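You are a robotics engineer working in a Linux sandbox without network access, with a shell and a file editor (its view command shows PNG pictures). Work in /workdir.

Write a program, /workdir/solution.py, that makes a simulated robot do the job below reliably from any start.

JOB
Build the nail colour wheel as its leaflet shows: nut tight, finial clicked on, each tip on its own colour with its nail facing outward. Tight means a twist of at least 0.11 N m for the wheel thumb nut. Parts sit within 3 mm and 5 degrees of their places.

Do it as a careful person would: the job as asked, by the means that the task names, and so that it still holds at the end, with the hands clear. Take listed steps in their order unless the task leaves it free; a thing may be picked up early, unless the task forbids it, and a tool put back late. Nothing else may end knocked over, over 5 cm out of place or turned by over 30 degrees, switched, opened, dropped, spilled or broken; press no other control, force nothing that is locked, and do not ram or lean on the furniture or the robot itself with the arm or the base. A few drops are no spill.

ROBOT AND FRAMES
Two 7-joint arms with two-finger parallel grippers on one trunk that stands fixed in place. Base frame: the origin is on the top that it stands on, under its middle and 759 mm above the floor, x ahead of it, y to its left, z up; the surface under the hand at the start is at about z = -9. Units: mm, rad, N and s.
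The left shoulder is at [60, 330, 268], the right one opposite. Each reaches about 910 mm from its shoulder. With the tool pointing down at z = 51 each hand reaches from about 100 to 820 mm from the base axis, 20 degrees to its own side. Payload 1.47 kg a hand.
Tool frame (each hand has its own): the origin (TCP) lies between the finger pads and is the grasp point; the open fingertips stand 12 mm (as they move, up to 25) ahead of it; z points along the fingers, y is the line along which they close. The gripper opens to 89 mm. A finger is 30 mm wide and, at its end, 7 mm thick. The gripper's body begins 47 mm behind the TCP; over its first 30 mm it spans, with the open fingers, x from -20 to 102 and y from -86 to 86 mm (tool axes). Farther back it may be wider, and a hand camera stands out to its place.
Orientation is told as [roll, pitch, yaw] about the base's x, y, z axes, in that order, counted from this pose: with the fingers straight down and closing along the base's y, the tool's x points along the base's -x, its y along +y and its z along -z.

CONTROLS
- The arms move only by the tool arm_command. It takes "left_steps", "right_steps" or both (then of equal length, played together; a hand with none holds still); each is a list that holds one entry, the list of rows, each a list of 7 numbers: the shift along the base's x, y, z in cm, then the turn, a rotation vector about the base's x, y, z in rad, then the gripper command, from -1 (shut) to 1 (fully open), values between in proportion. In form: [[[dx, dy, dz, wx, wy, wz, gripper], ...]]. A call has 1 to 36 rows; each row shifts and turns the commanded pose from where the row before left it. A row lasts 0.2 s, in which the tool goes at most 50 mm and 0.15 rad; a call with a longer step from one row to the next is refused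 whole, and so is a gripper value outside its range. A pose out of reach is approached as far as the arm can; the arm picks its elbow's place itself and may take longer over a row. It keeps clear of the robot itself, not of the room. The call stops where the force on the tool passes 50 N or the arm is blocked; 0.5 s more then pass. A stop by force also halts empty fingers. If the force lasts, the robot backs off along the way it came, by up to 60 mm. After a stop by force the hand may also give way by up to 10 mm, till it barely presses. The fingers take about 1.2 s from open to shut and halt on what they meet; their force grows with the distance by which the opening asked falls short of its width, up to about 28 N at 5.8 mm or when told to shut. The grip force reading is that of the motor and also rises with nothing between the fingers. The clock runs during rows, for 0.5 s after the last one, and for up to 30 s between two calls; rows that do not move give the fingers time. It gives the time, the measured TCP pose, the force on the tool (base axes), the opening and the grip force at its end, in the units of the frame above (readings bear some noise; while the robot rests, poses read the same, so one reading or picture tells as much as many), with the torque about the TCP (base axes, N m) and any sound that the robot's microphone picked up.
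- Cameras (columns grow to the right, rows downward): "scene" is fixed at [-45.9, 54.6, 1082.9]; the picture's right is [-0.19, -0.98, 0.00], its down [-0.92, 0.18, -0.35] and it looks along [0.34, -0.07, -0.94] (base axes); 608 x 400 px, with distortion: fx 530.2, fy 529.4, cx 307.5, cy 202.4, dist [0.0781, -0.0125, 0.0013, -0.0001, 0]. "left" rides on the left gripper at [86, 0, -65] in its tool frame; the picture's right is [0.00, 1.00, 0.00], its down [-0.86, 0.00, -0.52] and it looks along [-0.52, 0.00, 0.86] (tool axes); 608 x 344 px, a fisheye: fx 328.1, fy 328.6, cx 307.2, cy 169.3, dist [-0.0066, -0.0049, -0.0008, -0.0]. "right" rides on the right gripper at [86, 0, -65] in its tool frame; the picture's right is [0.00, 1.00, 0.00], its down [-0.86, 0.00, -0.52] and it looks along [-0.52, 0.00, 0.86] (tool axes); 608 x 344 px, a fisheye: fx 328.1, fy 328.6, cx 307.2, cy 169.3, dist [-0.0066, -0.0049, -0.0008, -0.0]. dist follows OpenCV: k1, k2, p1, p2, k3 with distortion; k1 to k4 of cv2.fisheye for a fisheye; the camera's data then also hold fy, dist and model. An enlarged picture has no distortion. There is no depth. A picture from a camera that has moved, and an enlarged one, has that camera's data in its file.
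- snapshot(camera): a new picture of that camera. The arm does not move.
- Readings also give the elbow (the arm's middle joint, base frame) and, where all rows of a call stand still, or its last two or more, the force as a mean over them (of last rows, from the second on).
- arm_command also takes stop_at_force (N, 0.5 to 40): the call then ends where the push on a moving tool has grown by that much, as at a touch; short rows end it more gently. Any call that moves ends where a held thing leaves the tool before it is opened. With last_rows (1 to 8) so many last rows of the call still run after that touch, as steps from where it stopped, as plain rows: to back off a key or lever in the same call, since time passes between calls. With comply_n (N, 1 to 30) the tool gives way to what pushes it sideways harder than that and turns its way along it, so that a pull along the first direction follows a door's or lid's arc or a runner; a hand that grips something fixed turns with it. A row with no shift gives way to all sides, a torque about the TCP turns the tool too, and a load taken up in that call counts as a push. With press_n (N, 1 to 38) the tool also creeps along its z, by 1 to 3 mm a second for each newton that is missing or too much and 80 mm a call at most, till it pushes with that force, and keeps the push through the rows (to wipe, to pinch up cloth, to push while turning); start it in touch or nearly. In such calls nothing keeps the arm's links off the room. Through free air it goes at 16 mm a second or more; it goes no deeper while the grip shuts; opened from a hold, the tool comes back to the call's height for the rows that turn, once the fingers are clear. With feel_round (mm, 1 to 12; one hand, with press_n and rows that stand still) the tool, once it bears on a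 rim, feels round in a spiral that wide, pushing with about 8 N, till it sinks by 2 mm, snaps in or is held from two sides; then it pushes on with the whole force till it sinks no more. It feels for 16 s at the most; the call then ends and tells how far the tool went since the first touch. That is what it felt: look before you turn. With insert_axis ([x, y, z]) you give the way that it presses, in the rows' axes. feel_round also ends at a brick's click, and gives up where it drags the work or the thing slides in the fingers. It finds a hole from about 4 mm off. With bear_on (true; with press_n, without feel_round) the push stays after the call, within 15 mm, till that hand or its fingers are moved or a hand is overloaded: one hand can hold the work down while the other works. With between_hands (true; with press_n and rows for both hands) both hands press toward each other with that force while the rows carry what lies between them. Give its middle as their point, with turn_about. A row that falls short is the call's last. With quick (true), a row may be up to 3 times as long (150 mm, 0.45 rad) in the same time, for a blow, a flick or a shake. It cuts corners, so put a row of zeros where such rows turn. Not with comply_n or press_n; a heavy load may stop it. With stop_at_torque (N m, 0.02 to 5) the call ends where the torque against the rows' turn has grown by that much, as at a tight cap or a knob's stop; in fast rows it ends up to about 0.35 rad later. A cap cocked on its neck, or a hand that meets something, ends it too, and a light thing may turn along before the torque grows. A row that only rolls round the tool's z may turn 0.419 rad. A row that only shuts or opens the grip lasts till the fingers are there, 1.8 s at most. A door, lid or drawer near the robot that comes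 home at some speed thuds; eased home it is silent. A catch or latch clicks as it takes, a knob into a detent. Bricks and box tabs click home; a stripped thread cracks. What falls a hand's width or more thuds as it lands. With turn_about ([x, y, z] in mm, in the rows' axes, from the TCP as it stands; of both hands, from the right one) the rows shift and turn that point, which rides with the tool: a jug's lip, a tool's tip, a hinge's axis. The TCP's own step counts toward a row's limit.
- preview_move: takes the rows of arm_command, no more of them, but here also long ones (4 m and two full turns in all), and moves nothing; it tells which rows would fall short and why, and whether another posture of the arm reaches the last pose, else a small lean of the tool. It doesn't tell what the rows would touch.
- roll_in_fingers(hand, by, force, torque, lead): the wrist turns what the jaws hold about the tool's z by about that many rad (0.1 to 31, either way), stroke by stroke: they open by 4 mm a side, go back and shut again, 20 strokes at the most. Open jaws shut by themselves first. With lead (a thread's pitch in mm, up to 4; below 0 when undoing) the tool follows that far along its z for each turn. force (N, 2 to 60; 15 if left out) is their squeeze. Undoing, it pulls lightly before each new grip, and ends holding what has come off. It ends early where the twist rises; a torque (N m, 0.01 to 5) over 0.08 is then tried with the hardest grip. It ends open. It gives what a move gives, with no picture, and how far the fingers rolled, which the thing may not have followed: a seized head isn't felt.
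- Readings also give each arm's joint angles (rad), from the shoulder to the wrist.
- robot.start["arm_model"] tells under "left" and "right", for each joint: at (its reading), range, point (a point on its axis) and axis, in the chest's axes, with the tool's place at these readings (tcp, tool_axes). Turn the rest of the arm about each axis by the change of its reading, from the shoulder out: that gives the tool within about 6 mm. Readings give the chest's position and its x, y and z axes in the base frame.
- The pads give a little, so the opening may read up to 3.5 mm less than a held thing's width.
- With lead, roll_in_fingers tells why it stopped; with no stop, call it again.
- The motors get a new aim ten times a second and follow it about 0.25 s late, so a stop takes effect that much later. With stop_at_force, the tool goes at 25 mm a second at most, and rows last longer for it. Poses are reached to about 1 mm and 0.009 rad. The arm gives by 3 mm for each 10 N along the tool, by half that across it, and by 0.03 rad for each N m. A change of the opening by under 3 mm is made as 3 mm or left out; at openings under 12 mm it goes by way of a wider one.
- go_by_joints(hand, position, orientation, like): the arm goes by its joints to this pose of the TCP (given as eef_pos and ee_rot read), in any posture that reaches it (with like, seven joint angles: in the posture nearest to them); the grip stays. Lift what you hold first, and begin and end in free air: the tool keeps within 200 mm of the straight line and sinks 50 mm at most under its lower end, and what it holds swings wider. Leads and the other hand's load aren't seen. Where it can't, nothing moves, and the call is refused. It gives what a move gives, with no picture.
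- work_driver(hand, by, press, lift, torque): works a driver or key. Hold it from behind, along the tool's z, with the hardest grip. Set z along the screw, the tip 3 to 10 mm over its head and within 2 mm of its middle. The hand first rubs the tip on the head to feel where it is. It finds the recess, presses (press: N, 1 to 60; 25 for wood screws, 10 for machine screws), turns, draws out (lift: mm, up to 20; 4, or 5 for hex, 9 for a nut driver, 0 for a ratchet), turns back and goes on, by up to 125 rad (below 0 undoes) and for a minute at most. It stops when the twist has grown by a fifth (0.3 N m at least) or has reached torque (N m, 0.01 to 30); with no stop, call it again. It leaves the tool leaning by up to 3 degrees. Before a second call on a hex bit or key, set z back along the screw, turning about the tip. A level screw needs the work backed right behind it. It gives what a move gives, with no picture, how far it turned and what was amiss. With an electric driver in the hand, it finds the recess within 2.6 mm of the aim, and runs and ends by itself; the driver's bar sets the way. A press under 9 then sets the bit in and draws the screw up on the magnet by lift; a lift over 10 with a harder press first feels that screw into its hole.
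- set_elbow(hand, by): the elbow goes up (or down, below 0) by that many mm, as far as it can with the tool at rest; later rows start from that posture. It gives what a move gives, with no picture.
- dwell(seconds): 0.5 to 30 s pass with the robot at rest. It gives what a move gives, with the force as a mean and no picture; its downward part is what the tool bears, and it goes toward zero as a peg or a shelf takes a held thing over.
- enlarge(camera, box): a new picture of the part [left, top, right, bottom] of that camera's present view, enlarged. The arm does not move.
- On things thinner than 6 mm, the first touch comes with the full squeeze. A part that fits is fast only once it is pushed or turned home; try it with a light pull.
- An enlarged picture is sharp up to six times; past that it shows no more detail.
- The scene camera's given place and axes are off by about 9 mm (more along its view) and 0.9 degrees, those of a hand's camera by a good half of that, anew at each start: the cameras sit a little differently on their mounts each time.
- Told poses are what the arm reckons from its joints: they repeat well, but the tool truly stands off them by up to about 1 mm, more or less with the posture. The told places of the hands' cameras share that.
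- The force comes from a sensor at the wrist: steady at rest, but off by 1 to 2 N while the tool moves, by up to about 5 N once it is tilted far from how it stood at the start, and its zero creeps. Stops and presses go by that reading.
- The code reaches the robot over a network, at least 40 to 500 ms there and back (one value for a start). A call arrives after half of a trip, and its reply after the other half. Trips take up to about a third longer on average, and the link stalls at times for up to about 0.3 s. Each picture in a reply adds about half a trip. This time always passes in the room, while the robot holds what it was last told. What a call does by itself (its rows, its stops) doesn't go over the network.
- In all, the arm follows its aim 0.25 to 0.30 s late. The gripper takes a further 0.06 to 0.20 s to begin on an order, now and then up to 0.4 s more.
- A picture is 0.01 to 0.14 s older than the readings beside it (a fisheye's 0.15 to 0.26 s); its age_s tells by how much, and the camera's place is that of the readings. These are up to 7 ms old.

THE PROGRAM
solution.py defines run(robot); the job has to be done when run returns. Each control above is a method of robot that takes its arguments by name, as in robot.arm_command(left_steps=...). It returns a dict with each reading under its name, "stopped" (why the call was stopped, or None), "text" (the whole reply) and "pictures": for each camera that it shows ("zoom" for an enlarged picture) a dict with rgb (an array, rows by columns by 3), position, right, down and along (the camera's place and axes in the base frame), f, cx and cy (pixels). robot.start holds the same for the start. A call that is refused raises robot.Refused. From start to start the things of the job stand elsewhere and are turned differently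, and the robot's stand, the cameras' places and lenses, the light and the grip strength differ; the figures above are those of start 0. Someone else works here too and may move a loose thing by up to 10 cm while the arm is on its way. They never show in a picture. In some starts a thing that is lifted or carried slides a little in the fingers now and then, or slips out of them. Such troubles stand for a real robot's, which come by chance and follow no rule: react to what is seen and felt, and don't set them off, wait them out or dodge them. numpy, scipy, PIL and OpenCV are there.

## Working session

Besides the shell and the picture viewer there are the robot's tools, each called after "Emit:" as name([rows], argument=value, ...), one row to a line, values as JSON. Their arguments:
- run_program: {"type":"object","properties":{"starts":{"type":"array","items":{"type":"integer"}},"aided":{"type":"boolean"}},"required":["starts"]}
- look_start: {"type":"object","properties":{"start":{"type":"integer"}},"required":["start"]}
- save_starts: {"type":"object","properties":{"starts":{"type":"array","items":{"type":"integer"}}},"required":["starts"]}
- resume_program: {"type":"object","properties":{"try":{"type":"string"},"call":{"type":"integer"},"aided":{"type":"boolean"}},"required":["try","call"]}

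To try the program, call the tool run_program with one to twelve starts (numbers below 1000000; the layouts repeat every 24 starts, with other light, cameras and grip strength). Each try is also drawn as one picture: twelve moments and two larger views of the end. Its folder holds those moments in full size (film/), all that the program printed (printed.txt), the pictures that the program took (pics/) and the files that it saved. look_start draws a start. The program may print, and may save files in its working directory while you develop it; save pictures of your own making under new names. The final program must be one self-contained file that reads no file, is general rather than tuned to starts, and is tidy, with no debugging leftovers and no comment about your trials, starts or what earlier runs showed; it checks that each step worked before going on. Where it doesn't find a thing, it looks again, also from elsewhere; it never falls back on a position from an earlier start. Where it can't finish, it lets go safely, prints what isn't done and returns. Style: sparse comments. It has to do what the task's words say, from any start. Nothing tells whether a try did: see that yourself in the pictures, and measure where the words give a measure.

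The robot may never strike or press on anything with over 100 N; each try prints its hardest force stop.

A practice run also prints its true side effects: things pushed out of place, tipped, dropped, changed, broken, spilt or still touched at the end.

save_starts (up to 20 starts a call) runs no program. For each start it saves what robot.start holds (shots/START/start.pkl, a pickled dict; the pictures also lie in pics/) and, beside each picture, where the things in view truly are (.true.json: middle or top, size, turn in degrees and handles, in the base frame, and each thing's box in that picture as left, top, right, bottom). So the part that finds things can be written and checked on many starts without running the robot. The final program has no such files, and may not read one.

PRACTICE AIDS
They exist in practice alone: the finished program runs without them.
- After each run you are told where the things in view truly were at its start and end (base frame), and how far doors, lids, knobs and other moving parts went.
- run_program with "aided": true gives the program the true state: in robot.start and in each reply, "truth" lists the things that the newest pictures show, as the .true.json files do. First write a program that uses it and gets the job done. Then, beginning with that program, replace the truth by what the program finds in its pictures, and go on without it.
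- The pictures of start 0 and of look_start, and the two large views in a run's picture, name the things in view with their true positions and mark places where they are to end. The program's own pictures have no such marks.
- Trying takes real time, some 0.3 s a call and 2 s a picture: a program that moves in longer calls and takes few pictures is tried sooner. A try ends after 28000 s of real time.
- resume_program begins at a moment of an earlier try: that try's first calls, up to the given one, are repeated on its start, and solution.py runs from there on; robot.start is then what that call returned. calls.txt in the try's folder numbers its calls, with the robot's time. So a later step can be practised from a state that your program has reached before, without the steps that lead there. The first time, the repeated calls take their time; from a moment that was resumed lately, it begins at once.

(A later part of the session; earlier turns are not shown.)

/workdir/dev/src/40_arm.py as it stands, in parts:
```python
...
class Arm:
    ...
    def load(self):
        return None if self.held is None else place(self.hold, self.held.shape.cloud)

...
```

```bash
cd /workdir && cat dev/src/20_views.py dev/src/30_fit.py
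```

```text
# ---------------------------------------------------------------- pictures

class Camera:
    """What has been learnt about a hand camera: its mounting error and its colour cast."""

    def __init__(self):
        self.error = np.zeros(6)
        self.gain = np.ones(3)

    def correction(self):
        return frame(self.error[:3]) @ turn(self.error[3:])


class View:
    def __init__(self, picture, camera, fingers=()):
        self.rgb = np.asarray(picture['rgb'], np.uint8)
        self.camera = camera
        axes = np.column_stack([picture[name] for name in ('right', 'down', 'along')])
        self.told = frame(picture['position'], axes)
        self.f = float(picture['f'])
        self.centre = np.array([picture['cx'], picture['cy']], float)
        self.open = np.ones(self.rgb.shape[:2], np.uint8)
        self.slopes = None
        for corners in fingers:
            self.cover(corners)

    @property
    def pose(self):
        return self.told @ self.camera.correction()

    @property
    def eye(self):
        return self.pose[:3, 3]

    def project(self, points):
        q = place(inverse(self.pose), points)
        return q[..., :2] / np.maximum(q[..., 2:], 10) * self.f + self.centre

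    def rays(self, pixels):
        return unit(np.column_stack([(pixels - self.centre) / self.f, np.ones(len(pixels))]))

    def pixel_size(self, point):
        return place(inverse(self.pose), point)[2] / self.f

    def cover(self, corners):
        """Leaves out what the hull of these points hides."""
        hull = cv2.convexHull(self.project(corners).astype(np.int32))
        cv2.fillConvexPoly(self.open, hull, 0)

    def without(self, solids):
        other = copy.copy(self)
        other.open = self.open.copy()
        for corners in solids:
            other.cover(corners + unit(corners - corners.mean(0)))
        return other

    def shows(self, points):
        return sample(self.open, self.project(points), cv2.INTER_NEAREST) > 0

    def colours(self):
        return self.rgb * self.camera.gain.astype(np.float32)

    def reduced(self, scale, pixels=None):
        """A copy of the picture, or of the part that holds the given pixels, at a coarser scale."""
        size = np.array(self.open.shape[::-1])
        low, high = (0 * size, size) if pixels is None else np.clip([pixels.min(0), pixels.max(0)], 0, size)
        scale = min(scale, 1)
        shape = tuple(np.maximum((high - low) * scale, 4).astype(int))
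        warp = np.column_stack([np.eye(2), -low]) * scale
        small = copy.copy(self)
        small.rgb = cv2.warpAffine(cv2.GaussianBlur(self.rgb, (0, 0), 0.4 / scale), warp, shape)
        small.open = cv2.warpAffine(self.open, warp, shape, flags=cv2.INTER_NEAREST)
        small.f, small.centre, small.slopes = self.f * scale, (self.centre - low) * scale, None
        return small


def sample(image, pixels, mode=cv2.INTER_LINEAR):
    spots = np.asarray(pixels, np.float32)
    if not spots.size:
        return np.zeros(spots.shape[:-1] + image.shape[2:], image.dtype)
    shaped = spots.reshape(-1, *spots.shape[-2:]) if spots.ndim > 1 else spots[None, None]
    return cv2.remap(image, shaped, None, mode).reshape(spots.shape[:-1] + image.shape[2:])


def top_view(views, height, size=3.0):
    """The table as if seen from far above, pieced together from many pictures."""
    x, y = np.arange(-350, 1050, size), np.arange(1200, -1200, -size)
    points = grid(y, x, [height])[:, [1, 0, 2]].reshape(len(y), len(x), 3)
    total, weights = np.zeros(points.shape), np.full(points.shape[:2], 1e-9)
    for view in views:
        colours, pixels = cv2.GaussianBlur(view.colours(), (0, 0), 1.2), view.project(points)
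        weight = sample(cv2.blur(view.open * 1.0, (61, 61), borderType=cv2.BORDER_CONSTANT) ** 8 * view.open, pixels)
        total += sample(colours, pixels) * (200 / np.percentile(colours, 90) * weight)[..., None]
        weights += weight
    picture = dict(rgb=np.clip(total / weights[..., None], 0, 255), position=(x[0], y[0], height + 1e5),
                   right=X, down=-Y, along=-Z, f=1e5 / size, cx=0, cy=0)
    top = View(picture, Camera())
    top.open = cv2.erode((weights > 1e-3).astype(np.uint8), np.ones((5, 5)))
    return top


MOUNT_SPREAD = np.array([4, 4, 6, 0.008, 0.008, 0.008])


def matched_rays(views):
    """Features seen twice, as rows of (view, other view, ray, other ray)."""
    sift = cv2.SIFT_create(1000, contrastThreshold=0.008, sigma=2.0, enable_precise_upscale=True)
    found = []
    for view in views:
        keys, marks = sift.detectAndCompute(cv2.cvtColor(view.rgb, cv2.COLOR_RGB2GRAY), view.open)
        found.append((view.rays(np.reshape([key.pt for key in keys], (-1, 2))), marks))
    rows = []
    for i, j in itertools.combinations(range(len(views)), 2):
        if min(len(found[i][0]), len(found[j][0])) > 10 and 50 < norm(views[i].eye - views[j].eye) < 420:
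            pairs = cv2.BFMatcher().knnMatch(found[i][1], found[j][1], k=2)
            good = [a for a, b in pairs if a.distance < 0.7 * b.distance]
            if len(good) >= 12:
                rows += [(i, j, *found[i][0][m.queryIdx], *found[j][0][m.trainIdx]) for m in good]
    return np.reshape(rows, (-1, 8))


def crossings(views, rows):
    """Where each pair of rays comes closest, and the angle by which they miss."""
    poses = np.array([view.pose for view in views])
    first, second = poses[rows[:, 0].astype(int)], poses[rows[:, 1].astype(int)]
    a = np.einsum('nij,nj->ni', first[:, :3, :3], rows[:, 2:5])
    b = np.einsum('nij,nj->ni', second[:, :3, :3], rows[:, 5:8])
    base, across = second[:, :3, 3] - first[:, :3, 3], np.cross(a, b)
    depth = dot(np.cross(base, b), across) / np.maximum(dot(across, across), 1e-9)
    return first[:, :3, 3] + a * depth[:, None], dot(base, unit(across)) / np.maximum(depth, 1)


def calibrate_on_scene(views, cameras):
    """Corrects the cameras so that their pictures agree; returns the scene points found."""
    for camera in cameras:
        pixels = np.vstack([v.rgb[::8, ::8].reshape(-1, 3) for v in views if v.camera is camera])
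        pixels = pixels[(pixels.min(1) > 110) & (pixels.max(1) < 245)]
        camera.gain = 1 / np.median(pixels / pixels.mean(1, keepdims=True), axis=0)
    rows = matched_rays(views)
    points, miss = crossings(views, rows)
    off_robot = np.hypot(points[:, 0] - SHOULDER[0], abs(points[:, 1]) - SHOULDER[1]) > 90
    rows = rows[(abs(miss) < 0.04) & (points[:, 2] > -60) & (points[:, 2] < 290) & off_robot]
    prior = np.tile(MOUNT_SPREAD, len(cameras)) ** -2.0
    for scale in np.geomspace(0.02, 0.001, 14):
        miss = crossings(views, rows)[1]
        slopes = []
        for camera, k in itertools.product(cameras, range(6)):
            camera.error[k] += 1e-4
            slopes.append((crossings(views, rows)[1] - miss) / 1e-4)
            camera.error[k] -= 1e-4
        weighted = np.array(slopes) / (scale ** 2 + miss ** 2) / 10
        errors = np.concatenate([camera.error for camera in cameras])
        errors -= np.linalg.solve(weighted @ np.transpose(slopes) + np.diag(prior),
                                  weighted @ miss + prior * errors)
        for camera, error in zip(cameras, errors.reshape(-1, 6)):
            camera.error = error
    points, miss = crossings(views, rows)
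    return points[abs(miss) < 0.002]
# ---------------------------------------------------------------- fitting shapes to pictures

Fit = namedtuple('Fit', 'score pose')
FREE = (5, 5, 5, 0.3, 0.3, 0.3)
LEVEL = (5, 5, 5, 1e-4, 1e-4, 0.3)
NEUTRAL = 0.3


def slopes(image, sigma):
    smooth = cv2.GaussianBlur(image, (0, 0), sigma) * np.float32(sigma)
    return [cv2.Sobel(smooth, -1, *order, scale=1 / 8) for order in ((1, 0), (0, 1))]


def edges_near(view, points, normals, reach):
    """Picture edges across each outline point: their offsets (mm) and how clear they are (0 to 1)."""
    if view.slopes is None:
        view.slopes = slopes(view.colours(), float(np.clip(0.22 / view.pixel_size(points[0]), 0.9, 2.2)))
    pixels = view.project(points)
    across = view.project(points + normals) - pixels
    scale, across = norm(across), unit(across)
    half = int(reach * scale.mean()) + 4
    steps = np.arange(-half, half + 1)
    strip = pixels[:, None] + across[:, None] * steps[:, None]
    gx, gy = (sample(image, strip) for image in view.slopes)
    nx, ny = across.T[:, :, None, None]
    rise, drift = norm(gx * nx + gy * ny), norm(gy * nx - gx * ny)
    before, after = np.roll(rise, 1, 1), np.roll(rise, -1, 1)
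    peaks = (rise > before) & (rise >= after) & (abs(steps) < half) & (sample(view.open, strip) > 0)
    crest = np.maximum(rise - ndimage.grey_opening(rise, (1, 13)) - 1.5 * drift, 0) * peaks
    offsets = steps + 0.5 * (after - before) / np.maximum(2 * rise - before - after, 1e-3) * peaks
    return offsets / scale[:, None], crest / (crest + 3.0)


def refine(shape, pose, views, reach=2.0, spread=FREE, camera=None):
    """Pulls the outline onto the pictures' edges; the score is the share of it that they bear out.

    The spread says how far the pose may stray. Each picture may shift a little, as the arm's own
    reckoning does; a camera that is given has its mounting error adjusted as well.
    """
    mount = MOUNT_SPREAD / 5 if camera else np.full(6, 1e-6)
    prior = np.concatenate([spread, mount, np.full(2 * len(views), 0.2)]) ** -2.0
    moved, strips = np.zeros(len(prior)), []
    for slack in [*np.geomspace(reach, 0.25, 6), 0.25]:
        middle, strips = place(pose, shape.middle), []
        for k, view in zip(range(12, len(prior), 2), views):
            axes, eye = view.pose[:3, :3], view.eye
            points, normals, lengths = shape.outline(frame(axes[:, :2] @ moved[k:k + 2]) @ pose, eye)
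            shown = view.shows(points)
            if shown.any():
                points, normals = points[shown], normals[shown]
                width = np.hypot(slack, 0.7 * view.pixel_size(middle))
                gains = np.zeros((len(points), len(prior)))
                gains[:, :12] = np.hstack([normals, np.cross(points - middle, normals),
                                           -normals @ axes, -np.cross(points - eye, normals) @ axes])
                gains[:, k:k + 2] = normals @ axes[:, :2]
                strips.append((gains, lengths[shown], width, *edges_near(view, points, normals, 2.5 * width)))
        step = np.zeros(len(prior))
        for _ in range(4):
            stiffness, pull = np.diag(prior), -prior * moved
            for gains, lengths, width, offsets, clear in strips:
                votes = clear ** 2 * np.exp(-0.5 * ((offsets - (gains @ step)[:, None]) / width) ** 2)
                weight = lengths / (votes.sum(1) + 0.15) / (4 * width ** 2)
                stiffness = stiffness + (gains.T * weight * votes.sum(1)) @ gains
                pull = pull + gains.T @ (weight * dot(votes, offsets))
            step = np.linalg.solve(stiffness, pull)
        moved += step
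        pose = frame(middle + step[:3]) @ turn(step[3:6]) @ frame(-middle) @ pose
        if camera:
            camera.error = camera.error + step[6:12]
    found = sum(lengths @ (clear * np.exp(-0.5 * (offsets / width) ** 2)).max(1)
                for _, lengths, width, offsets, clear in strips)
    return Fit(found / (sum(strip[1].sum() for strip in strips) + shape.radius), pose)


def best(fits):
    return max(fits, key=lambda fit: fit.score)


def paint_maps(view):
    """How well each pixel goes with each paint, in the order of the paints' numbers."""
    hue, saturation, value = cv2.split(cv2.cvtColor(cv2.GaussianBlur(view.colours(), (0, 0), 0.7), cv2.COLOR_RGB2HSV))
    saturation *= value / (value + 12)
    light = value / np.median(value[view.open > 0] if view.open.any() else value)
    coloured, dark = ramp(saturation, 0.14, 0.28), ramp(light, 0.8, 0.45)
    return [(1 - coloured) * ramp(light, 0.6, 1.0), np.maximum(coloured, dark),
            ramp(saturation, 0.25, 0.45) * ramp(abs(hue - 42), 28, 16), coloured * ramp(abs(hue - 330), 30, 18),
            (1 - coloured) * ramp(light, 0.8, 0.25), (1 - coloured) * ramp(abs(light - 0.63), 0.25, 0.12)]


def cue_maps(view, slack):
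    """Edge maps by direction, then the paint maps; neutral where the picture shows nothing."""
    gx, gy = slopes(view.colours(), 0.8)
    maps = []
    for angle in around(2 * DIRECTIONS)[:DIRECTIONS]:
        c, s = np.float32(np.cos(angle)), np.float32(np.sin(angle))
        rise = norm(gx * c + gy * s)
        rise = np.maximum(rise - 0.8 * norm(gy * c - gx * s) - 0.7 * cv2.blur(rise, (5, 5)), 0)
        maps.append(cv2.dilate(rise / (rise + 2), disc(slack)))
    maps = (np.array(maps + paint_maps(view), np.float32) - NEUTRAL) * view.open + NEUTRAL
    return np.pad(maps, ((0, 0), (1, 1), (1, 1)), constant_values=NEUTRAL)


def spread_over(weights, count):
    return np.searchsorted(np.cumsum(weights), (np.arange(count) + 0.5) / count * weights.sum())[:len(weights) * count]


def search(shape, views, turns, spots, size, keep=1, cues=40, slack=1):
    """Tries the shape's middle at all the spots in all the turns, at `size` mm a pixel."""
    centre = spots.mean(0)
    bounds = box_corners([spots.min(0) - shape.radius - 12, spots.max(0) + shape.radius + 12])
    views = [view.reduced(view.pixel_size(centre) / size, view.project(bounds))
             for view in views if view.pixel_size(centre) > 0.02]
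    maps, fits = [cue_maps(view, slack) for view in views], []
    for rotation in turns:
        pose, scores = frame(centre) @ rotation @ frame(-shape.middle), np.zeros(len(spots))
        for view, layers in zip(views, maps):
            axes, eye = view.pose[:3, :3], view.eye
            points, normals, lengths = shape.outline(pose, eye)
            k = spread_over(lengths, cues)
            across = view.project(points[k] + normals[k]) - view.project(points[k])
            painted, paints, facing = shape.patches(pose, eye)
            j = spread_over(facing, cues // 2)
            layer = np.concatenate([np.round(bearing(across.T) / np.pi * DIRECTIONS).astype(int) % DIRECTIONS, paints[j]])
            near = ((np.vstack([points[k], painted[j]]) - eye) @ axes).astype(np.float32)
            x, y, z = near.T[:, None] + ((spots - centre) @ axes).astype(np.float32).T[:, :, None]
            z = np.float32(view.f) / np.maximum(z, 10)
            column, row = (np.clip(v * z + np.float32(c + 1.5), 0, limit - 1).astype(np.int32)
                           for v, c, limit in zip((x, y), view.centre, layers.shape[:0:-1]))
            scores += layers[layer, row, column].mean(1) / len(views)
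        fits.append(Fit(scores.max(), frame(spots[scores.argmax()] - centre) @ pose))
    return sorted(fits, key=lambda fit: -fit.score)[:keep]


def block(centre, reach, step):
    """Spots on a lattice round a centre."""
    return centre + grid(*(np.arange(-(r // step), r // step + 1) * step for r in np.broadcast_to(reach, 3)))


def spins(count, span=2 * np.pi, start=np.eye(4)):
    return [frame(axes=start[:3, :3]) @ turn(Z * span * ((k + 0.5) / count - 0.5)) for k in range(count)]


def leanings(degrees, count):
    """Turns that tilt the axis by each of these angles, toward up to `count` sides."""
    return [turn(Z * side) @ turn(Y * tilt) for tilt in np.radians(degrees)
            for side in around(max(1, round(count * np.sin(tilt))))]


def likely_kinds(views, point):
    """The small parts whose colours show near a point."""
    spots = block(point, 15, 3)
    views = [view.reduced(view.pixel_size(point), view.project(block(point, 40, 40))) for view in views]
    shares = np.mean([[sample(layer, view.project(spots)).mean() for layer in paint_maps(view)] for view in views], 0)
    return [kind for kind, paint in SMALL.items() if shares[paint - DIRECTIONS] > (0.01 if kind == 'tip' else 0.1)]


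def spun(pose, views, keep):
    """The likeliest turns of a tip about its own axis."""
    shape = SHAPES['tip']
    return search(shape, views, spins(14, start=pose), block(place(pose, shape.middle), 3.6, 1.2), 1.0, keep)


def rough_fit(kind, views, point):
    shape = SHAPES['blank tip' if kind == 'tip' else kind]
    spots = block(point, (12, 12, 12), 2.4)
    fits = [search(shape, views, leanings([tilt], 20), spots, 1.8, cues=24)[0] for tilt in (0, 80 if kind == 'finial' else 90)]
    if kind == 'tip':
        fits = [spun(fit.pose, views, 1)[0] for fit in fits]
    fit = best(refine(SHAPES[kind], fit.pose, views, 1.5) for fit in fits)
    return Fit(fit.score * ramp(paint_share(SHAPES[kind], fit.pose, views), 0, 0.8), fit.pose)


def close_fit(kind, views, point, reach=10):
    """The best pose of a small part whose middle lies within reach of the point."""
    shape = SHAPES['blank tip' if kind == 'tip' else kind]
    turns = leanings([0, 25, 50, 70, 90, 110] + ([135, 180] if kind in ('nut', 'finial') else []), 24)
    poses = [fit.pose for fit in search(shape, views, turns, block(point, reach, 2.5), 1.5, keep=4, cues=30)]
    poses += [search(shape, views, [rotation], block(point, reach, 1.5), 1.0)[0].pose
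              for rotation in (turns[0], turns[-1])]
    if kind == 'nut':
        poses += [pose @ frame(19.9 * Z) @ turn(X * np.pi) for pose in poses]
    if kind == 'tip':
        poses = [fit.pose for pose in poses for fit in spun(pose, views, 2)]
    pose = best(refine(SHAPES[kind], pose, views, 1.5) for pose in poses).pose
    if kind == 'collar' and tilt_of(pose) > 1.7:
        pose = pose @ frame(2 * shape.middle) @ turn(X * np.pi)
    return polished(kind, pose, views)


def levelled(shape, pose):
    return frame(place(pose, shape.middle)) @ turn(Z * bearing(pose[:3, 0])) @ frame(-shape.middle)


def polished(kind, pose, views):
    """Refines a pose; a tip is also tried turned a little and turned round."""
    shape = SHAPES[kind]
    spin = (0, -0.3, 0.3, np.pi - 0.25, np.pi, np.pi + 0.25) if kind == 'tip' else (0,)
    pose = best(refine(shape, pose @ turn(Z * angle), views, 1.2) for angle in spin).pose
    if tilt_of(pose) < 0.03:
        return refine(shape, levelled(shape, pose), views, 0.5, LEVEL)
    return refine(shape, pose, views, 0.5)


def large_fit(kind, views, point, reach, overview=None):
    """The best pose of the foot or the wheel; the wheel's x axis runs through its first colour."""
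    shape = SHAPES[kind]
    turns = spins(4, np.pi / 5) if kind == 'wheel' else spins(1)
    pose = search(shape, overview or views, turns, block(point, reach, 4.5), 4.5 if overview else 2.5, cues=60, slack=1 if overview else 3)[0].pose
    score, pose = refine(shape, refine(shape, pose, views, 5).pose, views)
    if kind == 'wheel':
        pose = min((pose @ turn(Z * spin) for spin in around(10)), key=lambda p: wheel_misfit(p, views))
    return Fit(score, pose)


def paint_share(shape, pose, views):
    """How well the colours go with the shape's paints, by the paint that goes worst."""
    shares = {}
    for view in views:
        points, paints, _ = shape.patches(pose, view.eye)
        view = view.reduced(2 * view.pixel_size(pose[:3, 3]), view.project(block(pose[:3, 3], 3 * shape.radius, 3 * shape.radius)))
        shown, maps = view.shows(points), paint_maps(view)
        for paint in set(paints[shown]):
            shares.setdefault(paint, []).extend(sample(maps[paint - DIRECTIONS], view.project(points[shown & (paints == paint)])))
    return min((np.mean(values) for values in shares.values()), default=0.0)


def colour_at(views, points):
    pixels = [sample(view.rgb, view.project(points))[view.shows(points)] * view.camera.gain for view in views]
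    return np.median(np.vstack(pixels), axis=0) if any(map(len, pixels)) else None


def shade_misfit(colour, shade):
    """How badly a colour goes with a shade, whatever the light and the gloss on it."""
    paint = np.array(SHADES[shade])
    scatter = 0.015 ** 2 * np.eye(3) + 0.25 ** 2 * np.outer(paint, paint) + 0.12 ** 2
    miss = colour - 0.75 * paint - 0.08
    return np.log1p(miss @ np.linalg.solve(scatter, miss) / 4)


def wheel_misfit(pose, views):
    white = colour_at(views, place(pose, lathe([(27, PLATE)])[0]))
    colours = [colour_at(views, place(pose @ turn(Z * spin), grid([44, 52, 73], [-8, 0, 8], [PLATE])))
               for spin in around(10)]
    if white is None or all(colour is None for colour in colours):
        return np.inf
    return np.mean([shade_misfit(colour / white, shade) for colour, shade in zip(colours, SHADES) if colour is not None])


def shade_misfits(pose, views):
    """How badly a tip's nail goes with each shade, judged against its white base."""
    misfits, total = np.zeros(len(SHADES)), 1e-9
    for view in views:
        points, paints, facing = SHAPES['tip'].patches(pose, view.eye)
        nail, base = (colour_at([view], points[paints == paint]) for paint in (LACQUER, WHITE))
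        if nail is not None and base is not None:
            weight = facing[(paints == LACQUER) & view.shows(points)].sum()
            misfits += weight * np.array([shade_misfit(nail / base, shade) for shade in SHADES])
            total += weight
    return dict(zip(SHADES, misfits / total))


def widely_coloured(view, scale):
    colours = view.colours()
    chroma = np.ptp(colours, axis=2) / (colours.max(2) + 12) > 0.2
    return cv2.morphologyEx(chroma.astype(np.uint8), cv2.MORPH_OPEN, disc(36 / scale))


def standing_out(view, height):
    """How much each pixel differs from its wider surroundings; large coloured things are left out."""
    colours = view.colours()
    scale = (view.eye[2] - height) / view.f
    view.open &= 1 - cv2.dilate(widely_coloured(view, scale), disc(30 / scale))
    behind = cv2.medianBlur(view.rgb, int(35 / scale) * 2 + 1) * view.camera.gain
    change = (colours - behind) / (behind.mean(2, keepdims=True) + 20)
    change = abs(change.mean(2)) + 2 * np.ptp(change, axis=2)
    change = cv2.morphologyEx(change.astype(np.float32), cv2.MORPH_OPEN, disc(5 / scale))
    return cv2.GaussianBlur(ramp(change, 0.1, 0.45), (0, 0), 3.5 / scale)


def disc(diameter):
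    return cv2.getStructuringElement(cv2.MORPH_ELLIPSE, (int(diameter / 2) * 2 + 1,) * 2)
```

```bash
cd /workdir && cat > /tmp/e.py <<'E'
import pickle, numpy as np
np.set_printoptions(precision=2, suppress=True, linewidth=200)
L, M = pickle.load(open('runs/020_start39/elbow.pkl','rb'))
for k,t,p,j,e,pose,txt in L:
    print(k.ljust(7), int(t), np.round(p,2)[:5], j, e.round())
print(M['right'])
E
python3 /tmp/e.py
```

```text
start   5 [ -1.9 430.  370.   -0.    0. ] [-1.41 -0.17 -0.44  1.8  -0.07  1.5   0.07] [  38. -331.  565.]
move    7 [ -2.01 533.72  70.01  -0.91   0.  ] [-1.55  0.47 -0.49  1.96  0.3   0.78  0.7 ] [  38. -505.  508.]
move    10 [ -2.24 330.78 108.01  -0.47   0.54] [-1.61 -0.54 -0.66  2.95 -1.42  0.54  1.67] [  33. -213.  540.]
move    13 [ -1.71 379.04 127.7   -0.26  -0.5 ] [-0.79  0.43 -1.07  2.03  0.4   1.45 -0.11] [ 129. -466.  524.]
move    15 [ -2.28 514.78 115.9    0.27   0.  ] [-1.33  0.53 -1.06  1.99  0.57  0.95 -0.67] [  56. -506.  508.]
move    19 [ -1.76 532.07 158.3   -1.87   0.  ] [-0.67  0.77 -1.36  1.85  0.81  1.22  1.33] [ 195. -502.  470.]
move    21 [ -1.69 599.95  79.35  -2.12   0.54] [-0.95  1.28 -1.2   1.11  0.62  1.55  1.9 ] [ 185. -592.  334.]
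move    28 [ -1.69 297.37 116.32   2.11   0.  ] [ 0.76  0.54 -2.41  2.78  0.48  0.84 -2.48] [ 170. -274.  539.]
move    31 [ -2.16 370.06  85.63   1.3    0.  ] [ 0.07  0.12 -2.22  2.58  0.16  0.64 -1.43] [  66. -371.  563.]
move    33 [ -2.29 545.05 178.77   1.14   0.54] [-0.04 -0.3  -2.35  2.02  0.43  0.8  -1.58] [ -65. -362.  537.]
move    37 [ -1.75 299.23 119.27   1.88  -0.5 ] [ 0.75  0.72 -2.09  2.87  0.18  0.68 -1.73] [ 219. -244.  505.]
move    40 [ -1.93 291.78 170.85   1.89   0.54] [ 0.46  0.31 -2.74  2.52  0.55  1.32 -2.52] [ 109. -329.  562.]
move    41 [ -2.12 347.79 128.68   2.07   1.  ] [ 0.09 -0.41 -2.56  2.09  0.41  1.5  -2.57] [ -94. -373.  519.]
move    48 [ -1.64 482.89 169.37  -1.67  -0.5 ] [-0.64  0.65 -1.45  2.01  1.11  1.49  0.81] [ 176. -481.  497.]
move    52 [ -1.68 403.48 129.23   0.7    0.  ] [ 0.07  0.35 -1.77  2.41  0.46  0.87 -1.06] [ 155. -375.  546.]
move    55 [ -2.06 545.31 149.86   1.76   0.  ] [-1.24  0.51 -0.95  1.83  0.48  1.04 -2.09] [  75. -505.  508.]
move    59 [ -1.85 394.5  153.96  -0.66   0.  ] [-0.16  0.75 -1.82  2.37  0.81  1.15  0.03] [ 240. -411.  491.]
move    61 [ -2.01 533.72  70.01  -0.91   0.  ] [-0.99  0.93 -1.24  1.89  1.    1.12  0.28] [ 152. -562.  430.]
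up      63 [ -2.01 533.64  70.9   -0.91  -0.  ] [-1.47  0.49 -0.58  1.96  0.38  0.8   0.65] [  49. -510.  505.]
move    65 [ -2.24 330.78 108.01  -0.47   0.54] [-1.56 -0.56 -0.71  2.95 -1.45  0.57  1.69] [  25. -209.  538.]
up      66 [ -2.23 330.78 107.8   -0.48   0.54] [-1.96 -0.46 -0.32  2.96 -1.3   0.37  1.61] [  77. -246.  553.]
move    70 [ -1.71 379.04 127.7   -0.26  -0.5 ] [-1.15  0.28 -0.67  2.04  0.24  1.39  0.03] [  81. -454.  538.]
up      70 [ -1.71 378.97 127.4   -0.26  -0.5 ] [-1.15  0.28 -0.67  2.04  0.24  1.39  0.03] [  81. -454.  538.]
move    73 [ -2.28 514.78 115.9    0.27   0.  ] [-1.54  0.39 -0.8   2.01  0.36  0.87 -0.52] [  27. -476.  525.]
up      74 [ -2.28 514.89 116.9    0.27   0.  ] [-1.75  0.33 -0.56  2.02  0.23  0.85 -0.43] [   8. -459.  531.]
move    78 [ -1.76 532.07 158.3   -1.87   0.  ] [-1.14  0.34 -0.68  1.9   0.25  0.98  1.7 ] [  87. -467.  531.]
up      79 [ -1.76 531.95 158.4   -1.87   0.  ] [-1.55  0.28 -0.22  1.9   0.07  0.96  1.83] [  51. -460.  536.]
move    81 [ -1.69 599.95  79.35  -2.12   0.54] [-1.38  0.93 -0.26  1.13 -0.2   1.45  2.3 ] [  97. -593.  403.]
up      82 [ -1.69 600.39  79.6   -2.12   0.53] [-1.38  0.93 -0.26  1.13 -0.2   1.44  2.3 ] [  97. -593.  403.]
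move    89 [ -1.69 297.37 116.32   2.11   0.  ] [-1.6  -0.42 -0.09  2.8  -0.06  0.77 -2.07] [  57. -258.  557.]
up      90 [ -1.69 297.3  116.6    2.11   0.  ] [-1.6  -0.42 -0.09  2.8  -0.06  0.77 -2.07] [  57. -258.  557.]
move    93 [ -2.16 370.06  85.63   1.3    0.  ] [-1.89 -0.08 -0.27  2.58 -0.03  0.63 -1.28] [  38. -352.  564.]
up      94 [ -2.16 370.55  86.     1.3    0.  ] [-1.89 -0.08 -0.27  2.59 -0.03  0.63 -1.28] [  38. -352.  564.]
move    96 [ -2.29 545.05 178.77   1.14   0.54] [-2.15  0.23 -0.33  2.    0.78  0.93 -1.8 ] [ -18. -417.  542.]
up      97 [ -2.29 544.75 178.9    1.14   0.54] [-2.15  0.23 -0.33  2.    0.77  0.93 -1.8 ] [ -17. -417.  542.]
move    101 [ -1.75 299.23 119.27   1.88  -0.5 ] [-1.66 -0.41  0.21  2.83 -0.61  0.8  -1.15] [  77. -262.  557.]
up      102 [ -1.75 299.7  118.3    1.88  -0.5 ] [-1.66 -0.41  0.21  2.83 -0.61  0.8  -1.15] [  77. -262.  557.]
move    105 [ -1.93 291.78 170.85   1.89   0.54] [-1.52 -0.39 -0.7   2.55  0.23  1.19 -2.21] [  23. -256.  554.]
up      106 [ -1.93 291.59 171.     1.88   0.54] [-1.79 -0.33 -0.44  2.55  0.33  1.22 -2.31] [  49. -276.  560.]
move    108 [ -2.12 347.79 128.68   2.07   1.  ] [-1.93  0.43 -0.63  2.05  0.7   1.73 -2.85] [ -26. -468.  517.]
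up      109 [ -2.12 347.59 128.6    2.08   1.  ] [-2.16  0.38 -0.38  2.06  0.64  1.67 -2.79] [ -41. -446.  523.]
move    115 [ -1.64 482.89 169.37  -1.67  -0.5 ] [-2.28  0.17  0.46  2.08  0.5   1.02  1.2 ] [  16. -417.  549.]
up      116 [ -1.64 483.11 170.5   -1.67  -0.5 ] [-2.28  0.17  0.46  2.08  0.5   1.02  1.2 ] [  16. -417.  549.]
move    121 [ -1.68 403.48 129.23   0.7    0.  ] [-2.17 -0.08  0.5   2.43  0.05  0.79 -0.74] [  68. -362.  564.]
up      122 [ -1.68 403.65 129.8    0.7   -0.  ] [-2.17 -0.08  0.5   2.43  0.05  0.79 -0.74] [  68. -362.  564.]
move    124 [ -2.06 545.31 149.86   1.76   0.  ] [-2.47  0.36  0.46  1.85 -0.19  0.98 -1.64] [ -41. -440.  525.]
up      125 [ -2.06 544.39 149.     1.76   0.  ] [-2.47  0.36  0.46  1.85 -0.19  0.98 -1.64] [ -41. -440.  525.]
move    129 [ -1.85 394.5  153.96  -0.66   0.  ] [-2.31 -0.17  0.45  2.44  0.1   0.86  0.58] [  79. -343.  565.]
up      130 [ -1.85 394.47 153.5   -0.66   0.  ] [-2.31 -0.17  0.45  2.44  0.1   0.86  0.58] [  79. -344.  565.]
down    133 [ -1.85 394.74 153.5   -0.66   0.  ] [-0.43 -0.66 -1.31  2.38 -0.73  1.09  1.23] [-114. -305.  508.]
move    135 [ -2.01 533.72  70.01  -0.91   0.  ] [ 0.2  -0.77 -2.06  1.92 -0.83  0.99  1.44] [-149. -419.  461.]
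move    137 [ -2.24 330.78 108.01  -0.47   0.54] [-1.33 -0.7  -0.92  2.94 -1.51  0.76  1.69] [ -20. -181.  513.]
move    140 [ -1.71 379.04 127.7   -0.26  -0.5 ] [ 0.23 -0.67 -1.82  2.02 -0.43  1.47  0.63] [-116. -423.  489.]
move    143 [ -2.28 514.78 115.9    0.27   0.  ] [-0.21 -0.71 -1.9   1.96 -0.78  1.07  0.25] [-149. -336.  480.]
down    144 [ -2.28 515.1  116.4    0.27  -0.  ] [-0.29 -1.28 -1.51  1.91 -1.27  1.53  0.48] [-223. -299.  356.]
move    148 [ -1.76 532.07 158.3   -1.87   0.  ] [ 0.27 -1.   -1.62  1.82 -1.02  1.4   2.52] [-165. -446.  425.]
move    150 [ -1.69 599.95  79.35  -2.12   0.54] [ 1.12 -1.16 -2.13  1.07 -1.17  1.81  2.66] [ -20. -601.  360.]
move    157 [ -1.69 297.37 116.32   2.11   0.  ] [-0.35 -1.36 -1.22  2.69 -1.18  1.53 -1.2 ] [-223. -279.  346.]
move    160 [ -2.16 370.06  85.63   1.3    0.  ] [-0.6  -1.27 -1.44  2.47 -1.28  1.42 -0.42] [-199. -216.  361.]
down    161 [ -2.17 370.41  85.1    1.31  -0.  ] [-0.52 -1.69 -1.34  2.46 -1.48  1.81 -0.35] [-219. -229.  244.]
move    163 [ -2.29 545.05 178.77   1.14   0.54] [-0.45 -1.72 -1.25  1.93 -1.33  1.45 -0.5 ] [-225. -248.  241.]
move    167 [ -1.75 299.23 119.27   1.88  -0.5 ] [-0.06 -1.26 -1.19  2.72 -1.38  1.85 -0.6 ] [-215. -361.  376.]
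move    170 [ -1.93 291.78 170.85   1.89   0.54] [-0.64 -1.7  -1.23  2.47 -0.88  1.68 -1.14] [-205. -196.  247.]
move    172 [ -2.12 347.79 128.68   2.07   1.  ] [-0.59 -1.7  -1.53  2.06 -0.66  1.68 -1.52] [-210. -211.  232.]
down    173 [ -2.12 347.79 127.7    2.06   1.  ] [-0.56 -1.99 -1.39  2.03 -0.83  1.86 -1.35] [-198. -231.  159.]
move    179 [ -1.64 482.89 169.37  -1.67  -0.5 ] [ 0.   -0.85 -1.63  2.09 -0.42  0.98  1.87] [-163. -382.  458.]
move    184 [ -1.68 403.48 129.23   0.7    0.  ] [-0.05 -1.11 -1.39  2.33 -1.11  1.39  0.12] [-201. -368.  406.]
move    186 [ -2.06 545.31 149.86   1.76   0.  ] [ 0.02 -1.23 -1.5   1.75 -1.22  1.58 -1.06] [-214. -389.  370.]
move    190 [ -1.85 394.5  153.96  -0.66   0.  ] [-0.34 -0.89 -1.32  2.36 -0.91  1.25  1.36] [-164. -304.  463.]
{'at': [-1.08088, -0.40212, 0.46007, 2.05041, 0.1768, 1.457, 2.46737], 'range': [[-3.05433, 3.05433], [-2.02458, 2.05949], [-3.05433, 3.05433], [-0.05236, 3.15905], [-3.05433, 3.05433], [-1.65806, 3.10669], [-3.05433, 3.05433]], 'point': [[60.0, -330.0, 0.0], [60.0, -330.0, 0.0], [6.0, -228.8, 269.7], [47.0, -256.1, 288.1], [328.2, -463.1, 325.0], [328.2, -463.1, 325.0], [387.7, -510.4, 228.0]], 'axis': [[0.0, 0.0, 1.0], [0.8824, 0.4705, 0.0], [-0.1841, 0.3453, 0.9203], [0.5984, 0.7821, -0.1737], [0.7767, -0.6195, -0.1135], [0.6236, 0.7817, 0.001], [0.0006, 0.0008, -1.0]], 'slides': [False, False, False, False, False, False, False], 'tcp': [387.8, -510.3, 78.2], 'tool_axes': [[-1.0, -0.0009, -0.0006], [-0.0009, 1.0, 0.0008], [0.0006, 0.0008, -1.0]]}
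```

```bash
cd /workdir && cat dev/trace.py dev/show.sh dev/mock.py; grep -n "feel_round" runs/019_start39/out.txt | cut -c1-420 | head -20
```

```text
import pickle, time, traceback, os, json
np.set_printoptions(precision=1, suppress=True, linewidth=250)
S = dict(job=None, depth=0, n=0, truth=[], fits=[], t0=time.time(), views=[])
def log(*a):
    j = S['job']; t = max(x.reply['time'] for x in j.arms) if j else 0
    with open('out.txt', 'a') as f: print(f"{S['n']:4d} {t:6.0f}", ' ' * S['depth'] + ' '.join(str(round(float(x), 2)) if isinstance(x, (float, np.floating)) else str(x) for x in a), file=f)
def brief(x):
    if isinstance(x, Part): return f'{x.name}{x.middle}t{np.degrees(tilt_of(x.pose)):.0f}'
    if isinstance(x, Arm): return x.name[0]
    if isinstance(x, (str, bool, int)): return str(x)
    if isinstance(x, np.ndarray) and x.shape == (3,): return str(x.round())
    return ''
def pack(v): return (cv2.imencode('.jpg', v.rgb[:, :, ::-1], [1, 97, cv2.IMWRITE_JPEG_SAMPLING_FACTOR, cv2.IMWRITE_JPEG_SAMPLING_FACTOR_444])[1], cv2.imencode('.png', v.open)[1], v.told, v.f, v.centre, v.camera.error.copy(), v.camera.gain)
def state(j):
    return dict(parts={k: p.pose for k, p in j.parts.items()}, stack=[p.name for p in j.stack], table=j.table, board=j.board, leaflet=j.leaflet and j.leaflet.pose, clutter=j.clutter, site=j.site,
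                builder=j.builder and j.arms.index(j.builder), active=j.active and j.arms.index(j.active), measured=[(j.arms.index(a), p.name) for a, p in j.measured],
                arms=[(a.camera.error, a.camera.gain, a.aim, a.opening, a.held and a.held.name, a.hold, {k: v for k, v in a.reply.items() if k != 'pictures'}) for a in j.arms])
def restore(j, s, replies=False):
    j.parts = {k: Part(k, p) for k, p in s['parts'].items()}; j.stack = [j.parts[k] for k in s['stack']]
    j.table, j.board, j.leaflet, j.clutter, j.site = s['table'], s['board'], Part('leaflet', s['leaflet']), s['clutter'], s['site']
    j.builder, j.active = (None if s[k] is None else j.arms[s[k]] for k in ('builder', 'active'))
    j.measured = {(j.arms[a], j.parts[p]) for a, p in s['measured']}
    for a, (e, g, aim, o, h, hold, r) in zip(j.arms, s['arms']):
        a.camera.error, a.camera.gain, a.aim, a.opening, a.held, a.hold = e, g, aim, o, h and j.parts[h], hold
        if replies: a.reply = r
def hook(cls, name, after=None, before=True, keep=False):
    f = getattr(cls, name)
    def g(self, *a, **k):
        head = name + ' ' + ' '.join(filter(None, map(brief, a)))
        if before: log(head)
        if keep: pickle.dump(state(self), open(f"state_{S['n']}.pkl", 'wb'))
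        S['depth'] += 1; n = len(S['fits']); r = 'raised'; old = state(self)
        try:
            r = f(self, *a, **k); return r
        except Exception as e:
            if not getattr(e, 'seen', 0): e.seen = 1; log('!!', type(e).__name__, e, 'in', [x.name for x in traceback.extract_tb(e.__traceback__)][1:], self.active and (self.active.here().round(2).tolist(), self.active.reading('joint angles')))
            raise
        finally:
            S['depth'] -= 1
            if after:
                try: log(head if not before else ' >', *after(self, r, S['fits'][n:], old, *a))
                except Exception as e: log('log error', name, repr(e))
    setattr(cls, name, g)
_refine = refine
def refine(shape, pose, views, *a, **k):
    r = _refine(shape, pose, views, *a, **k); S['fits'].append((r.score, r.pose, next(n for n in SHAPES if SHAPES[n] is shape), views, pose))
    if len(S['fits']) > 80: S['fits'][-80] = S['fits'][-80][:3]
    return r
def save(tag, f):
    with open('fits.pkl', 'ab') as o: pickle.dump((S['n'], tag, f[2], f[0], f[1], f[4], [pack(v) for v in f[3]], S['truth']), o)
def terr(pose, kind):
    m = place(pose, SHAPES[kind].middle); T = [t for t in S['truth'] if 'centre' in t and norm(m - t['centre']) < 12]
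    if not T: return ''
    return f"err{m - T[0]['centre']}" + (f" yaw{np.degrees(wrap(bearing(pose[:3, 0]) + np.pi / 2 - np.radians(T[0]['yaw']))):.1f}" if kind == 'tip' and T[0]['tilt'] < 20 else '') + f" T{T[0]['tilt']}"
def a_examine(j, r, F, old, *a):
    if F: f = max(F[-30:], key=lambda f: f[0]); f = [g for g in F if g[2] == f[2]][-1]; save('examine', f)
    return ('->', brief(r), f[0] if F else '', terr(r.pose, r.kind) if isinstance(r, Part) else '')
def a_hold(j, r, F, old, arm):
    if not F: return ('gap', arm.gap)
    f = max(F, key=lambda f: f[0]); save('hold', f[:4] + (F[0][4],)); h = old['arms'][j.arms.index(arm)][5]; c = GRIPS[arm.held.kind].height * Z
    return (F[0][0], f[0], 'd', place(f[1], c) - place(h, c), np.degrees(rotation_between(h, f[1])), 'gap', arm.gap, terr(arm.pose @ f[1], arm.held.kind))
def a_stack(j, r, F, old, views, *a):
    save('stack', F[-1]); p = old['parts'][j.anchor().name]
    return (len(views), r, F[-1][0], (F[-1][1] - p)[:3, 3], np.degrees(rotation_between(p, F[-1][1])), 'tilt', np.degrees(tilt_of(F[-1][1])), *((j.active.camera.error - old['arms'][old['active']][0]) * (1, 1, 1, 1e3, 1e3, 1e3),) * (len(views) > 3))
def a_aim(j, r, F, old, arm, *a):
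    if F and F[-1][2] == 'post': save('post', F[-1])
    S['goal'] = None if isinstance(r, str) else (r @ inverse(arm.hold))[:3, 3]
    return ('post', F[-1][0], (F[-1][1] - F[-1][4])[:3, 3]) if F and F[-1][2] == 'post' else ()
def a_seated(j, r, F, old, p):
    o = inverse(j.seat(p)) @ p.pose
    return (r, o[:3, 3], np.degrees(rotation_between(np.eye(4), o)) if p.kind == 'tip' else np.degrees(tilt_of(o))) if norm(o[:3, 3]) < 40 else (r,)
def a_pick(j, r, F, old, arm, p, g):
    if F: save('pick', F[-1])
    return (F[-1][0] if F else '', (F[-1][1] - F[-1][4])[:3, 3] if F else '', 'polar', arm.here().round(2).tolist(), 'bite', bite(p.kind, inverse(g)), 'gap', arm.gap, 'q', arm.reading('joint angles'))
for n in ('survey', 'seek', 'hunt', 'tighten', 'click', 'recover', 'put_aside', 'unwind', 'haul_foot', 'measure_stack'): hook(Job, n)
hook(Job, 'add', keep=True); hook(Job, 'stand_foot', keep=True); hook(Job, 'shift_part', keep=True)
hook(Job, 'examine', a_examine, False); hook(Job, 'check_hold', a_hold, False); hook(Job, 'fit_stack', a_stack, False); hook(Job, 'aim_at_seat', a_aim, False)
hook(Job, 'is_seated', a_seated, False); hook(Job, 'pick', a_pick, False)
hook(Job, 'choose_site', lambda j, *a: (brief(j.builder), j.site, 'table', j.table, 'clutter', len(j.clutter)), False)
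hook(Job, 'is_workable', lambda j, r, F, o, arm, p, m: (r, m.cost), False)
hook(Job, 'mount', lambda j, *a: (S.update(goal=None) or '', 'q', j.active.reading('joint angles')), False)
_set_down = Job.set_down
def set_down(j, arm, goal):
    S['goal'] = (goal @ inverse(arm.hold))[:3, 3]; log('set_down', goal[:3, 3], arm.here().round(2).tolist())
    try: _set_down(j, arm, goal)
    finally: S['goal'] = None
Job.set_down = set_down
_init = Job.__init__
def init(j, robot): _init(j, robot); S['job'] = j
Job.__init__ = init
class Spy:
    def __init__(self, r): self.r = r; self.start = r.start; self.Refused = r.Refused
    def __getattr__(self, name):
        def call(**k):
            S['n'] += 1
            r = getattr(self.r, name)(**k)
            if r.get('truth') and name == 'enlarge': S['truth'] = r['truth']
            h = k.get('hand') or ('left' if 'left_steps' in k else 'right')
            if name not in ('enlarge', 'preview_move', 'snapshot'):
                extra = [l for l in r['text'].split('\n') if l and not l.startswith(('left_', 'right_', 'chest', 'time', 'truth'))]
                if r.get('stopped') or name != 'arm_command' or 'press_n' in k or 'heard' in r['text'] or (S.get('goal') is not None and 'stop_at_force' in k):
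                    log('*', name[:4], *[f'{a[:5]}={b}' for a, b in k.items() if a in ('stop_at_force', 'press_n', 'feel_round')], np.array(r[h + '_eef_pos']) - (0 if S.get('goal') is None else S['goal']), 'F', np.array(r[h + '_wrist_force']), ' | '.join(extra)[:260])
            return r
        return call
_run = run
def run(robot):
    try: _run(Spy(robot))
    except Exception: log(traceback.format_exc()); raise
    finally: log('real', time.time() - S['t0']); pickle.dump(state(S['job']), open('state_end.pkl', 'wb'))
#!/bin/bash
# show.sh RUNDIR FROM TO [grep pattern]: compact log
awk -v a=$2 -v b=$3 '$1>=a && $1<=b' /workdir/runs/$1/out.txt | grep -v "is_workable.*True\|is_seated.*False$" | grep -E "${4:-.}" | sed -E 's/\[ */[/g; s/ *\]/]/g; s/  */ /g; s/(right|left) joints allow[^]]*\] ?\|? ?//; s/stopped in row [0-9]+ \((right|left) hand\): //; s/the force on the tool changed.*/TOUCH/; s/the (right|left) tool went since the first touch:/went/; s/\.([] ])/\1/g; s/arm_ //' | cut -c1-${W:-230}
"""planner test without physics or pictures: mock.py START[:OTHER] (OTHER = robot stand of another start)"""
exec(open('/workdir/dev/off.py').read())
START=pickle.load(open('/workdir/shots/0/start.pkl','rb'))
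def canon(W): return W['board'] if place(inverse(W['board']),W['leaflet'][:3,3])[1]>0 else W['board']@turn(Z*np.pi)
def world(a):
    a=a.split(':');W=pickle.load(open(f'/workdir/dev/worlds/{a[0]}.pkl','rb'))
    if len(a)>1:
        M=canon(world(a[1]))@inverse(canon(W));M[2,3]=0
        W=dict(parts={k:M@p for k,p in W['parts'].items()},table=W['table'],board=M@W['board'],leaflet=M@W['leaflet'],clutter=place(M,W['clutter']))
    return W
class R:
    Refused=KeyError;start=START
    def __init__(s): s.r={k:v for k,v in START.items() if k!='pictures'};s.r.update(stopped=None,text='rose to the torque snap');s.t=0
    def put(s,h,p):
        s.r[h+'_eef_pos']=p[:3,3];s.r[h+'_ee_rot']=Rotation.from_matrix((p@POINT_DOWN)[:3,:3]).as_euler('ZYX')[::-1]
        a=J.arms[h=='right'];s.r[h+'_joint angles']=[0]*6+[a.side*a.polar(p)[3]]
    def arm_command(s,**k):
        h='left' if 'left_steps' in k else 'right';p=tool_pose(s.r[h+'_eef_pos'],*s.r[h+'_ee_rot'][::-1])
        for r in k[h+'_steps'][0]:
            assert norm(np.array(r[:3]))<=5 and norm(np.array(r[3:6]))<=.15 and abs(r[6])<=1,r
            p=frame(p[:3,3]+10*np.array(r[:3]),(turn(r[3:6])@p)[:3,:3]);s.t+=.2
        s.put(h,p);g=(r[6]+1)/2*89
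        if g<1 and s.r[h+'_finger_gap']>1: g=0 if not s.w else s.w
        s.r[h+'_finger_gap']=g;s.t+=.8;return dict(s.r)
    def preview_move(s,**k): return s.r
    def enlarge(s,**k): return dict(pictures=dict(zoom=START['pictures']['left']))
    def roll_in_fingers(s,**k): J.parts['nut'].pose=J.seat(J.parts['nut']);return dict(s.r)
    def go_by_joints(s,**k): return dict(s.r)
refine=lambda shape,pose,*a,**k:Fit(.6,pose);wheel_misfit=lambda *a:0
class M(Job):
    def survey(j):
        j.parts={k:Part(k,p) for k,p in W['parts'].items()};j.table,j.board,j.clutter=W['table'],W['board'],W['clutter'];j.leaflet=Part('leaflet',W['leaflet'])
        for a in j.arms: rb.put(a.name,a.pose_at(j.rest_pose(a)));a.reply=dict(rb.r);a.aim=a.pose
    def seek(j,*a): pass
    def examine(j,arm,point,kind=None,**k):
        p=min(j.parts.values(),key=lambda p:norm(p.middle-point));n=len(j.look(arm,point,40,3))
        if n<3: O.append(f'views{n}')
        return p
    def pick(j,arm,part,g):
        rb.w=GRIPS[part.kind].width;t=part.pose@g;c=j.space([part]).clearance(t,rb.w+SPARE)
        j.note=f"{part.kind[:3]}{np.degrees(tilt_of(part.pose)):.0f}{'' if arm is j.builder else '*'}(r{arm.polar(frame(part.middle))[1]:.0f} l{np.degrees(lean_of(t)):.0f} b{bite(part.kind,inverse(g)):.1f} c{c:.0f})";j.odd=lean_of(t)>.1 or c<4
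        Job.pick(j,arm,part,g)
    def set_down(j,arm,goal):
        p=arm.held;l=lean_of(goal@inverse(arm.hold));Job.set_down(j,arm,goal);rb.w=0
        p.pose=levelled(p.shape,goal) if tilt_of(goal)<.4 else goal;d=(p.cloud[:,2]-j.ground(p.cloud)).min();p.pose=frame(-d*Z)@p.pose
        O.append(j.note+f">{np.degrees(tilt_of(goal)):.0f}/l{np.degrees(l):.0f}"+(f'/drop{d:.0f}' if d>1 else ''))
    def mount(j,arm,goal):
        p=arm.held;j.mc.append(j.space().clearance(goal@inverse(arm.hold),rb.w+SPARE));Job.mount(j,arm,goal);rb.w=0;p.pose=goal
        if j.odd: O.append(j.note)
if __name__=='__main__':
  for a in sys.argv[1:]:
    W=world(a);rb=R();rb.w=0;J=M(rb);J.mc=[];O=[];t0=time.time();_p=print;print=lambda *x:O.append('['+x[0][14:]+']') if '['+x[0][14:]+']' not in O else 0
    try: J.build();J.stand_clear()
    except Trouble as e: O.append(str(e))
    print=_p;print(a,len(J.stack),f'{time.time()-t0:.0f}s/{rb.t:.0f}',f'mc{min(J.mc,default=0):.0f}',*O,flush=True)
```

```bash
cd /workdir && for s in 39 33 45; do echo == $s; a=$(grep -n "add collar" runs/019_start$s/out.txt | head -1 | awk '{print $2}'); b=$(grep "add wheel" runs/019_start$s/out.txt | head -1 | awk '{print $1}'); W=300 dev/show.sh 019_start$s $a $b "\*|aim_at|check_hold|fit_stack|!!"; done
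```

```text
== 39
 275 348 fit_stack 7 True 0.6 [-0.1 0.6 -0.5] [-0 -0 -1.7] tilt 0.24 [-0.5 0.5 0.5 2 1.3 1.1]
 296 374 check_hold r 0.61 0.61 d [-0.8 0.1 0.3] [-0.2 0.1 -0] gap 24.1 err[0.2 -0.2 0.5] T1
 297 374 fit_stack 1 True 0.57 [-0.7 -0.3 -0] [0 -0 -2.9] tilt 0.24
 298 374 aim_at_seat r post 0.49 [0.3 -0 -0]
 299 374 * stop_=5 [1 0.1 79.9] F [-0.2 -0.1 -0.3] 
 300 377 * stop_=6 [1.1 0.3 51.3] F [-0.7 0.1 0.7] TOUCH
 301 381 * press=9 feel_=3 [-2.4 -0.4 51.3] F [0.6 -0.2 -0.4] went [-3.6, -0.7, -0.2] | it sank and bears again, or is held from two sides; the commanded pose is now the measured one
 302 387 * press=9 feel_=3 [0.6 1.1 51.1] F [-0.2 -0.2 -0.1] went [2.8, 1.8, -0.1] | it sank and bears again, or is held from two sides; the commanded pose is now the measured one
 303 394 * press=9 feel_=3 [-2.3 0.3 51.1] F [1.9 -0.8 -0.7] went [-3.0, -0.9, 0.2] | it sank and bears again, or is held from two sides; the commanded pose is now the measured one
 303 399 !! Trouble the collar did not go on in ['mount'] ([0.29, 323.41, 112.9, -0.39, 0.03, -0.0], array([2.2, 1 , -1.9, 2.7, 1 , 1.1, -0.4]))
 308 405 * stop_=5 [-1 0.5 5.1] F [-0.5 -0.1 -0.3] 
 309 407 * stop_=3.5 [-0.8 0.5 -1.1] F [-0.3 -0.2 0.3] TOUCH
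 332 441 check_hold r 0.68 0.68 d [0.2 -0.2 -0.3] [-0 0.3 0] gap 24.1 err[0.2 0.5 0.7] T1
 333 441 fit_stack 1 True 0.55 [0.5 0.5 -0] [0 -0 -1.1] tilt 0.24
 334 441 aim_at_seat r post 0.5 [0.2 -0.2 -0]
 335 441 * stop_=5 [-0.8 0.1 79.4] F [-0.2 0 0.1] 
 336 443 * stop_=6 [0.3 -0.2 51.3] F [-0.4 0 -0.3] TOUCH
 337 447 * press=9 feel_=3 [-1.3 -0.8 0.6] F [0.1 0.4 0.4] went [-1.3, -0.8, -0.2] | it sank and bears again, or is held from two sides; the commanded pose is now the measured one
== 33
 225 315 * stop_=5 [-0.8 0.1 6.8] F [-0.2 0.2 -1.4] 
 226 317 * stop_=3.5 [-0.3 0.1 -0.3] F [0.4 -0.2 -0.9] TOUCH
 259 354 fit_stack 7 True 0.6 [0.5 0.4 -0.5] [-0 -0.1 -0.3] tilt 0.08 [-0.4 0.4 0.7 1.1 -0.6 -1]
 280 385 check_hold l 0.67 0.67 d [-0.2 -0 -0.2] [-0 0 0] gap 23.9 err[0.5 0.2 -0.2] T0
 281 385 fit_stack 1 True 0.6 [-0.4 0.1 -0] [0 -0 0.1] tilt 0.08
 282 385 aim_at_seat l post 0.52 [0 -0.1 0]
 283 385 * stop_=5 [-0.1 0.2 81.2] F [0.1 0.4 -0.2] 
 284 387 * stop_=6 [0.8 0.4 51.6] F [-0.2 0.4 0] TOUCH
 285 391 * press=9 feel_=3 [0.5 -0.5 0.7] F [-0.3 1 1.2] went [-0.5, -0.7, -0.1] | it sank and bears again, or is held from two sides; the commanded pose is now the measured one
== 45
 242 367 fit_stack 7 True 0.63 [-0.4 0.3 -0.6] [0 -0.2 0.9] tilt 0.42 [-1 0.7 0.7 3.5 -0.2 2.6]
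 263 400 check_hold r 0.65 0.65 d [0.2 -0.2 0.1] [0.2 -0 0.1] gap 24.1 err[0.8 0.9 -0.4] T1
 264 400 fit_stack 1 True 0.57 [-0.6 0.2 -0] [0 0 0.6] tilt 0.42
 265 400 aim_at_seat r post 0.53 [0.1 -0.2 -0]
 266 400 * stop_=5 [0.2 -1.3 81.4] F [-0.5 0.6 0.2] 
 267 403 * stop_=6 [-0 -1.1 51.2] F [-0.5 0.6 0.9] TOUCH
 268 407 * press=9 feel_=3 [-0.6 -0.3 0.1] F [-0.4 1 1.1] went [-1.1, 1.0, -51.2] | it sank and bears again, or is held from two sides; the commanded pose is now the measured one
```

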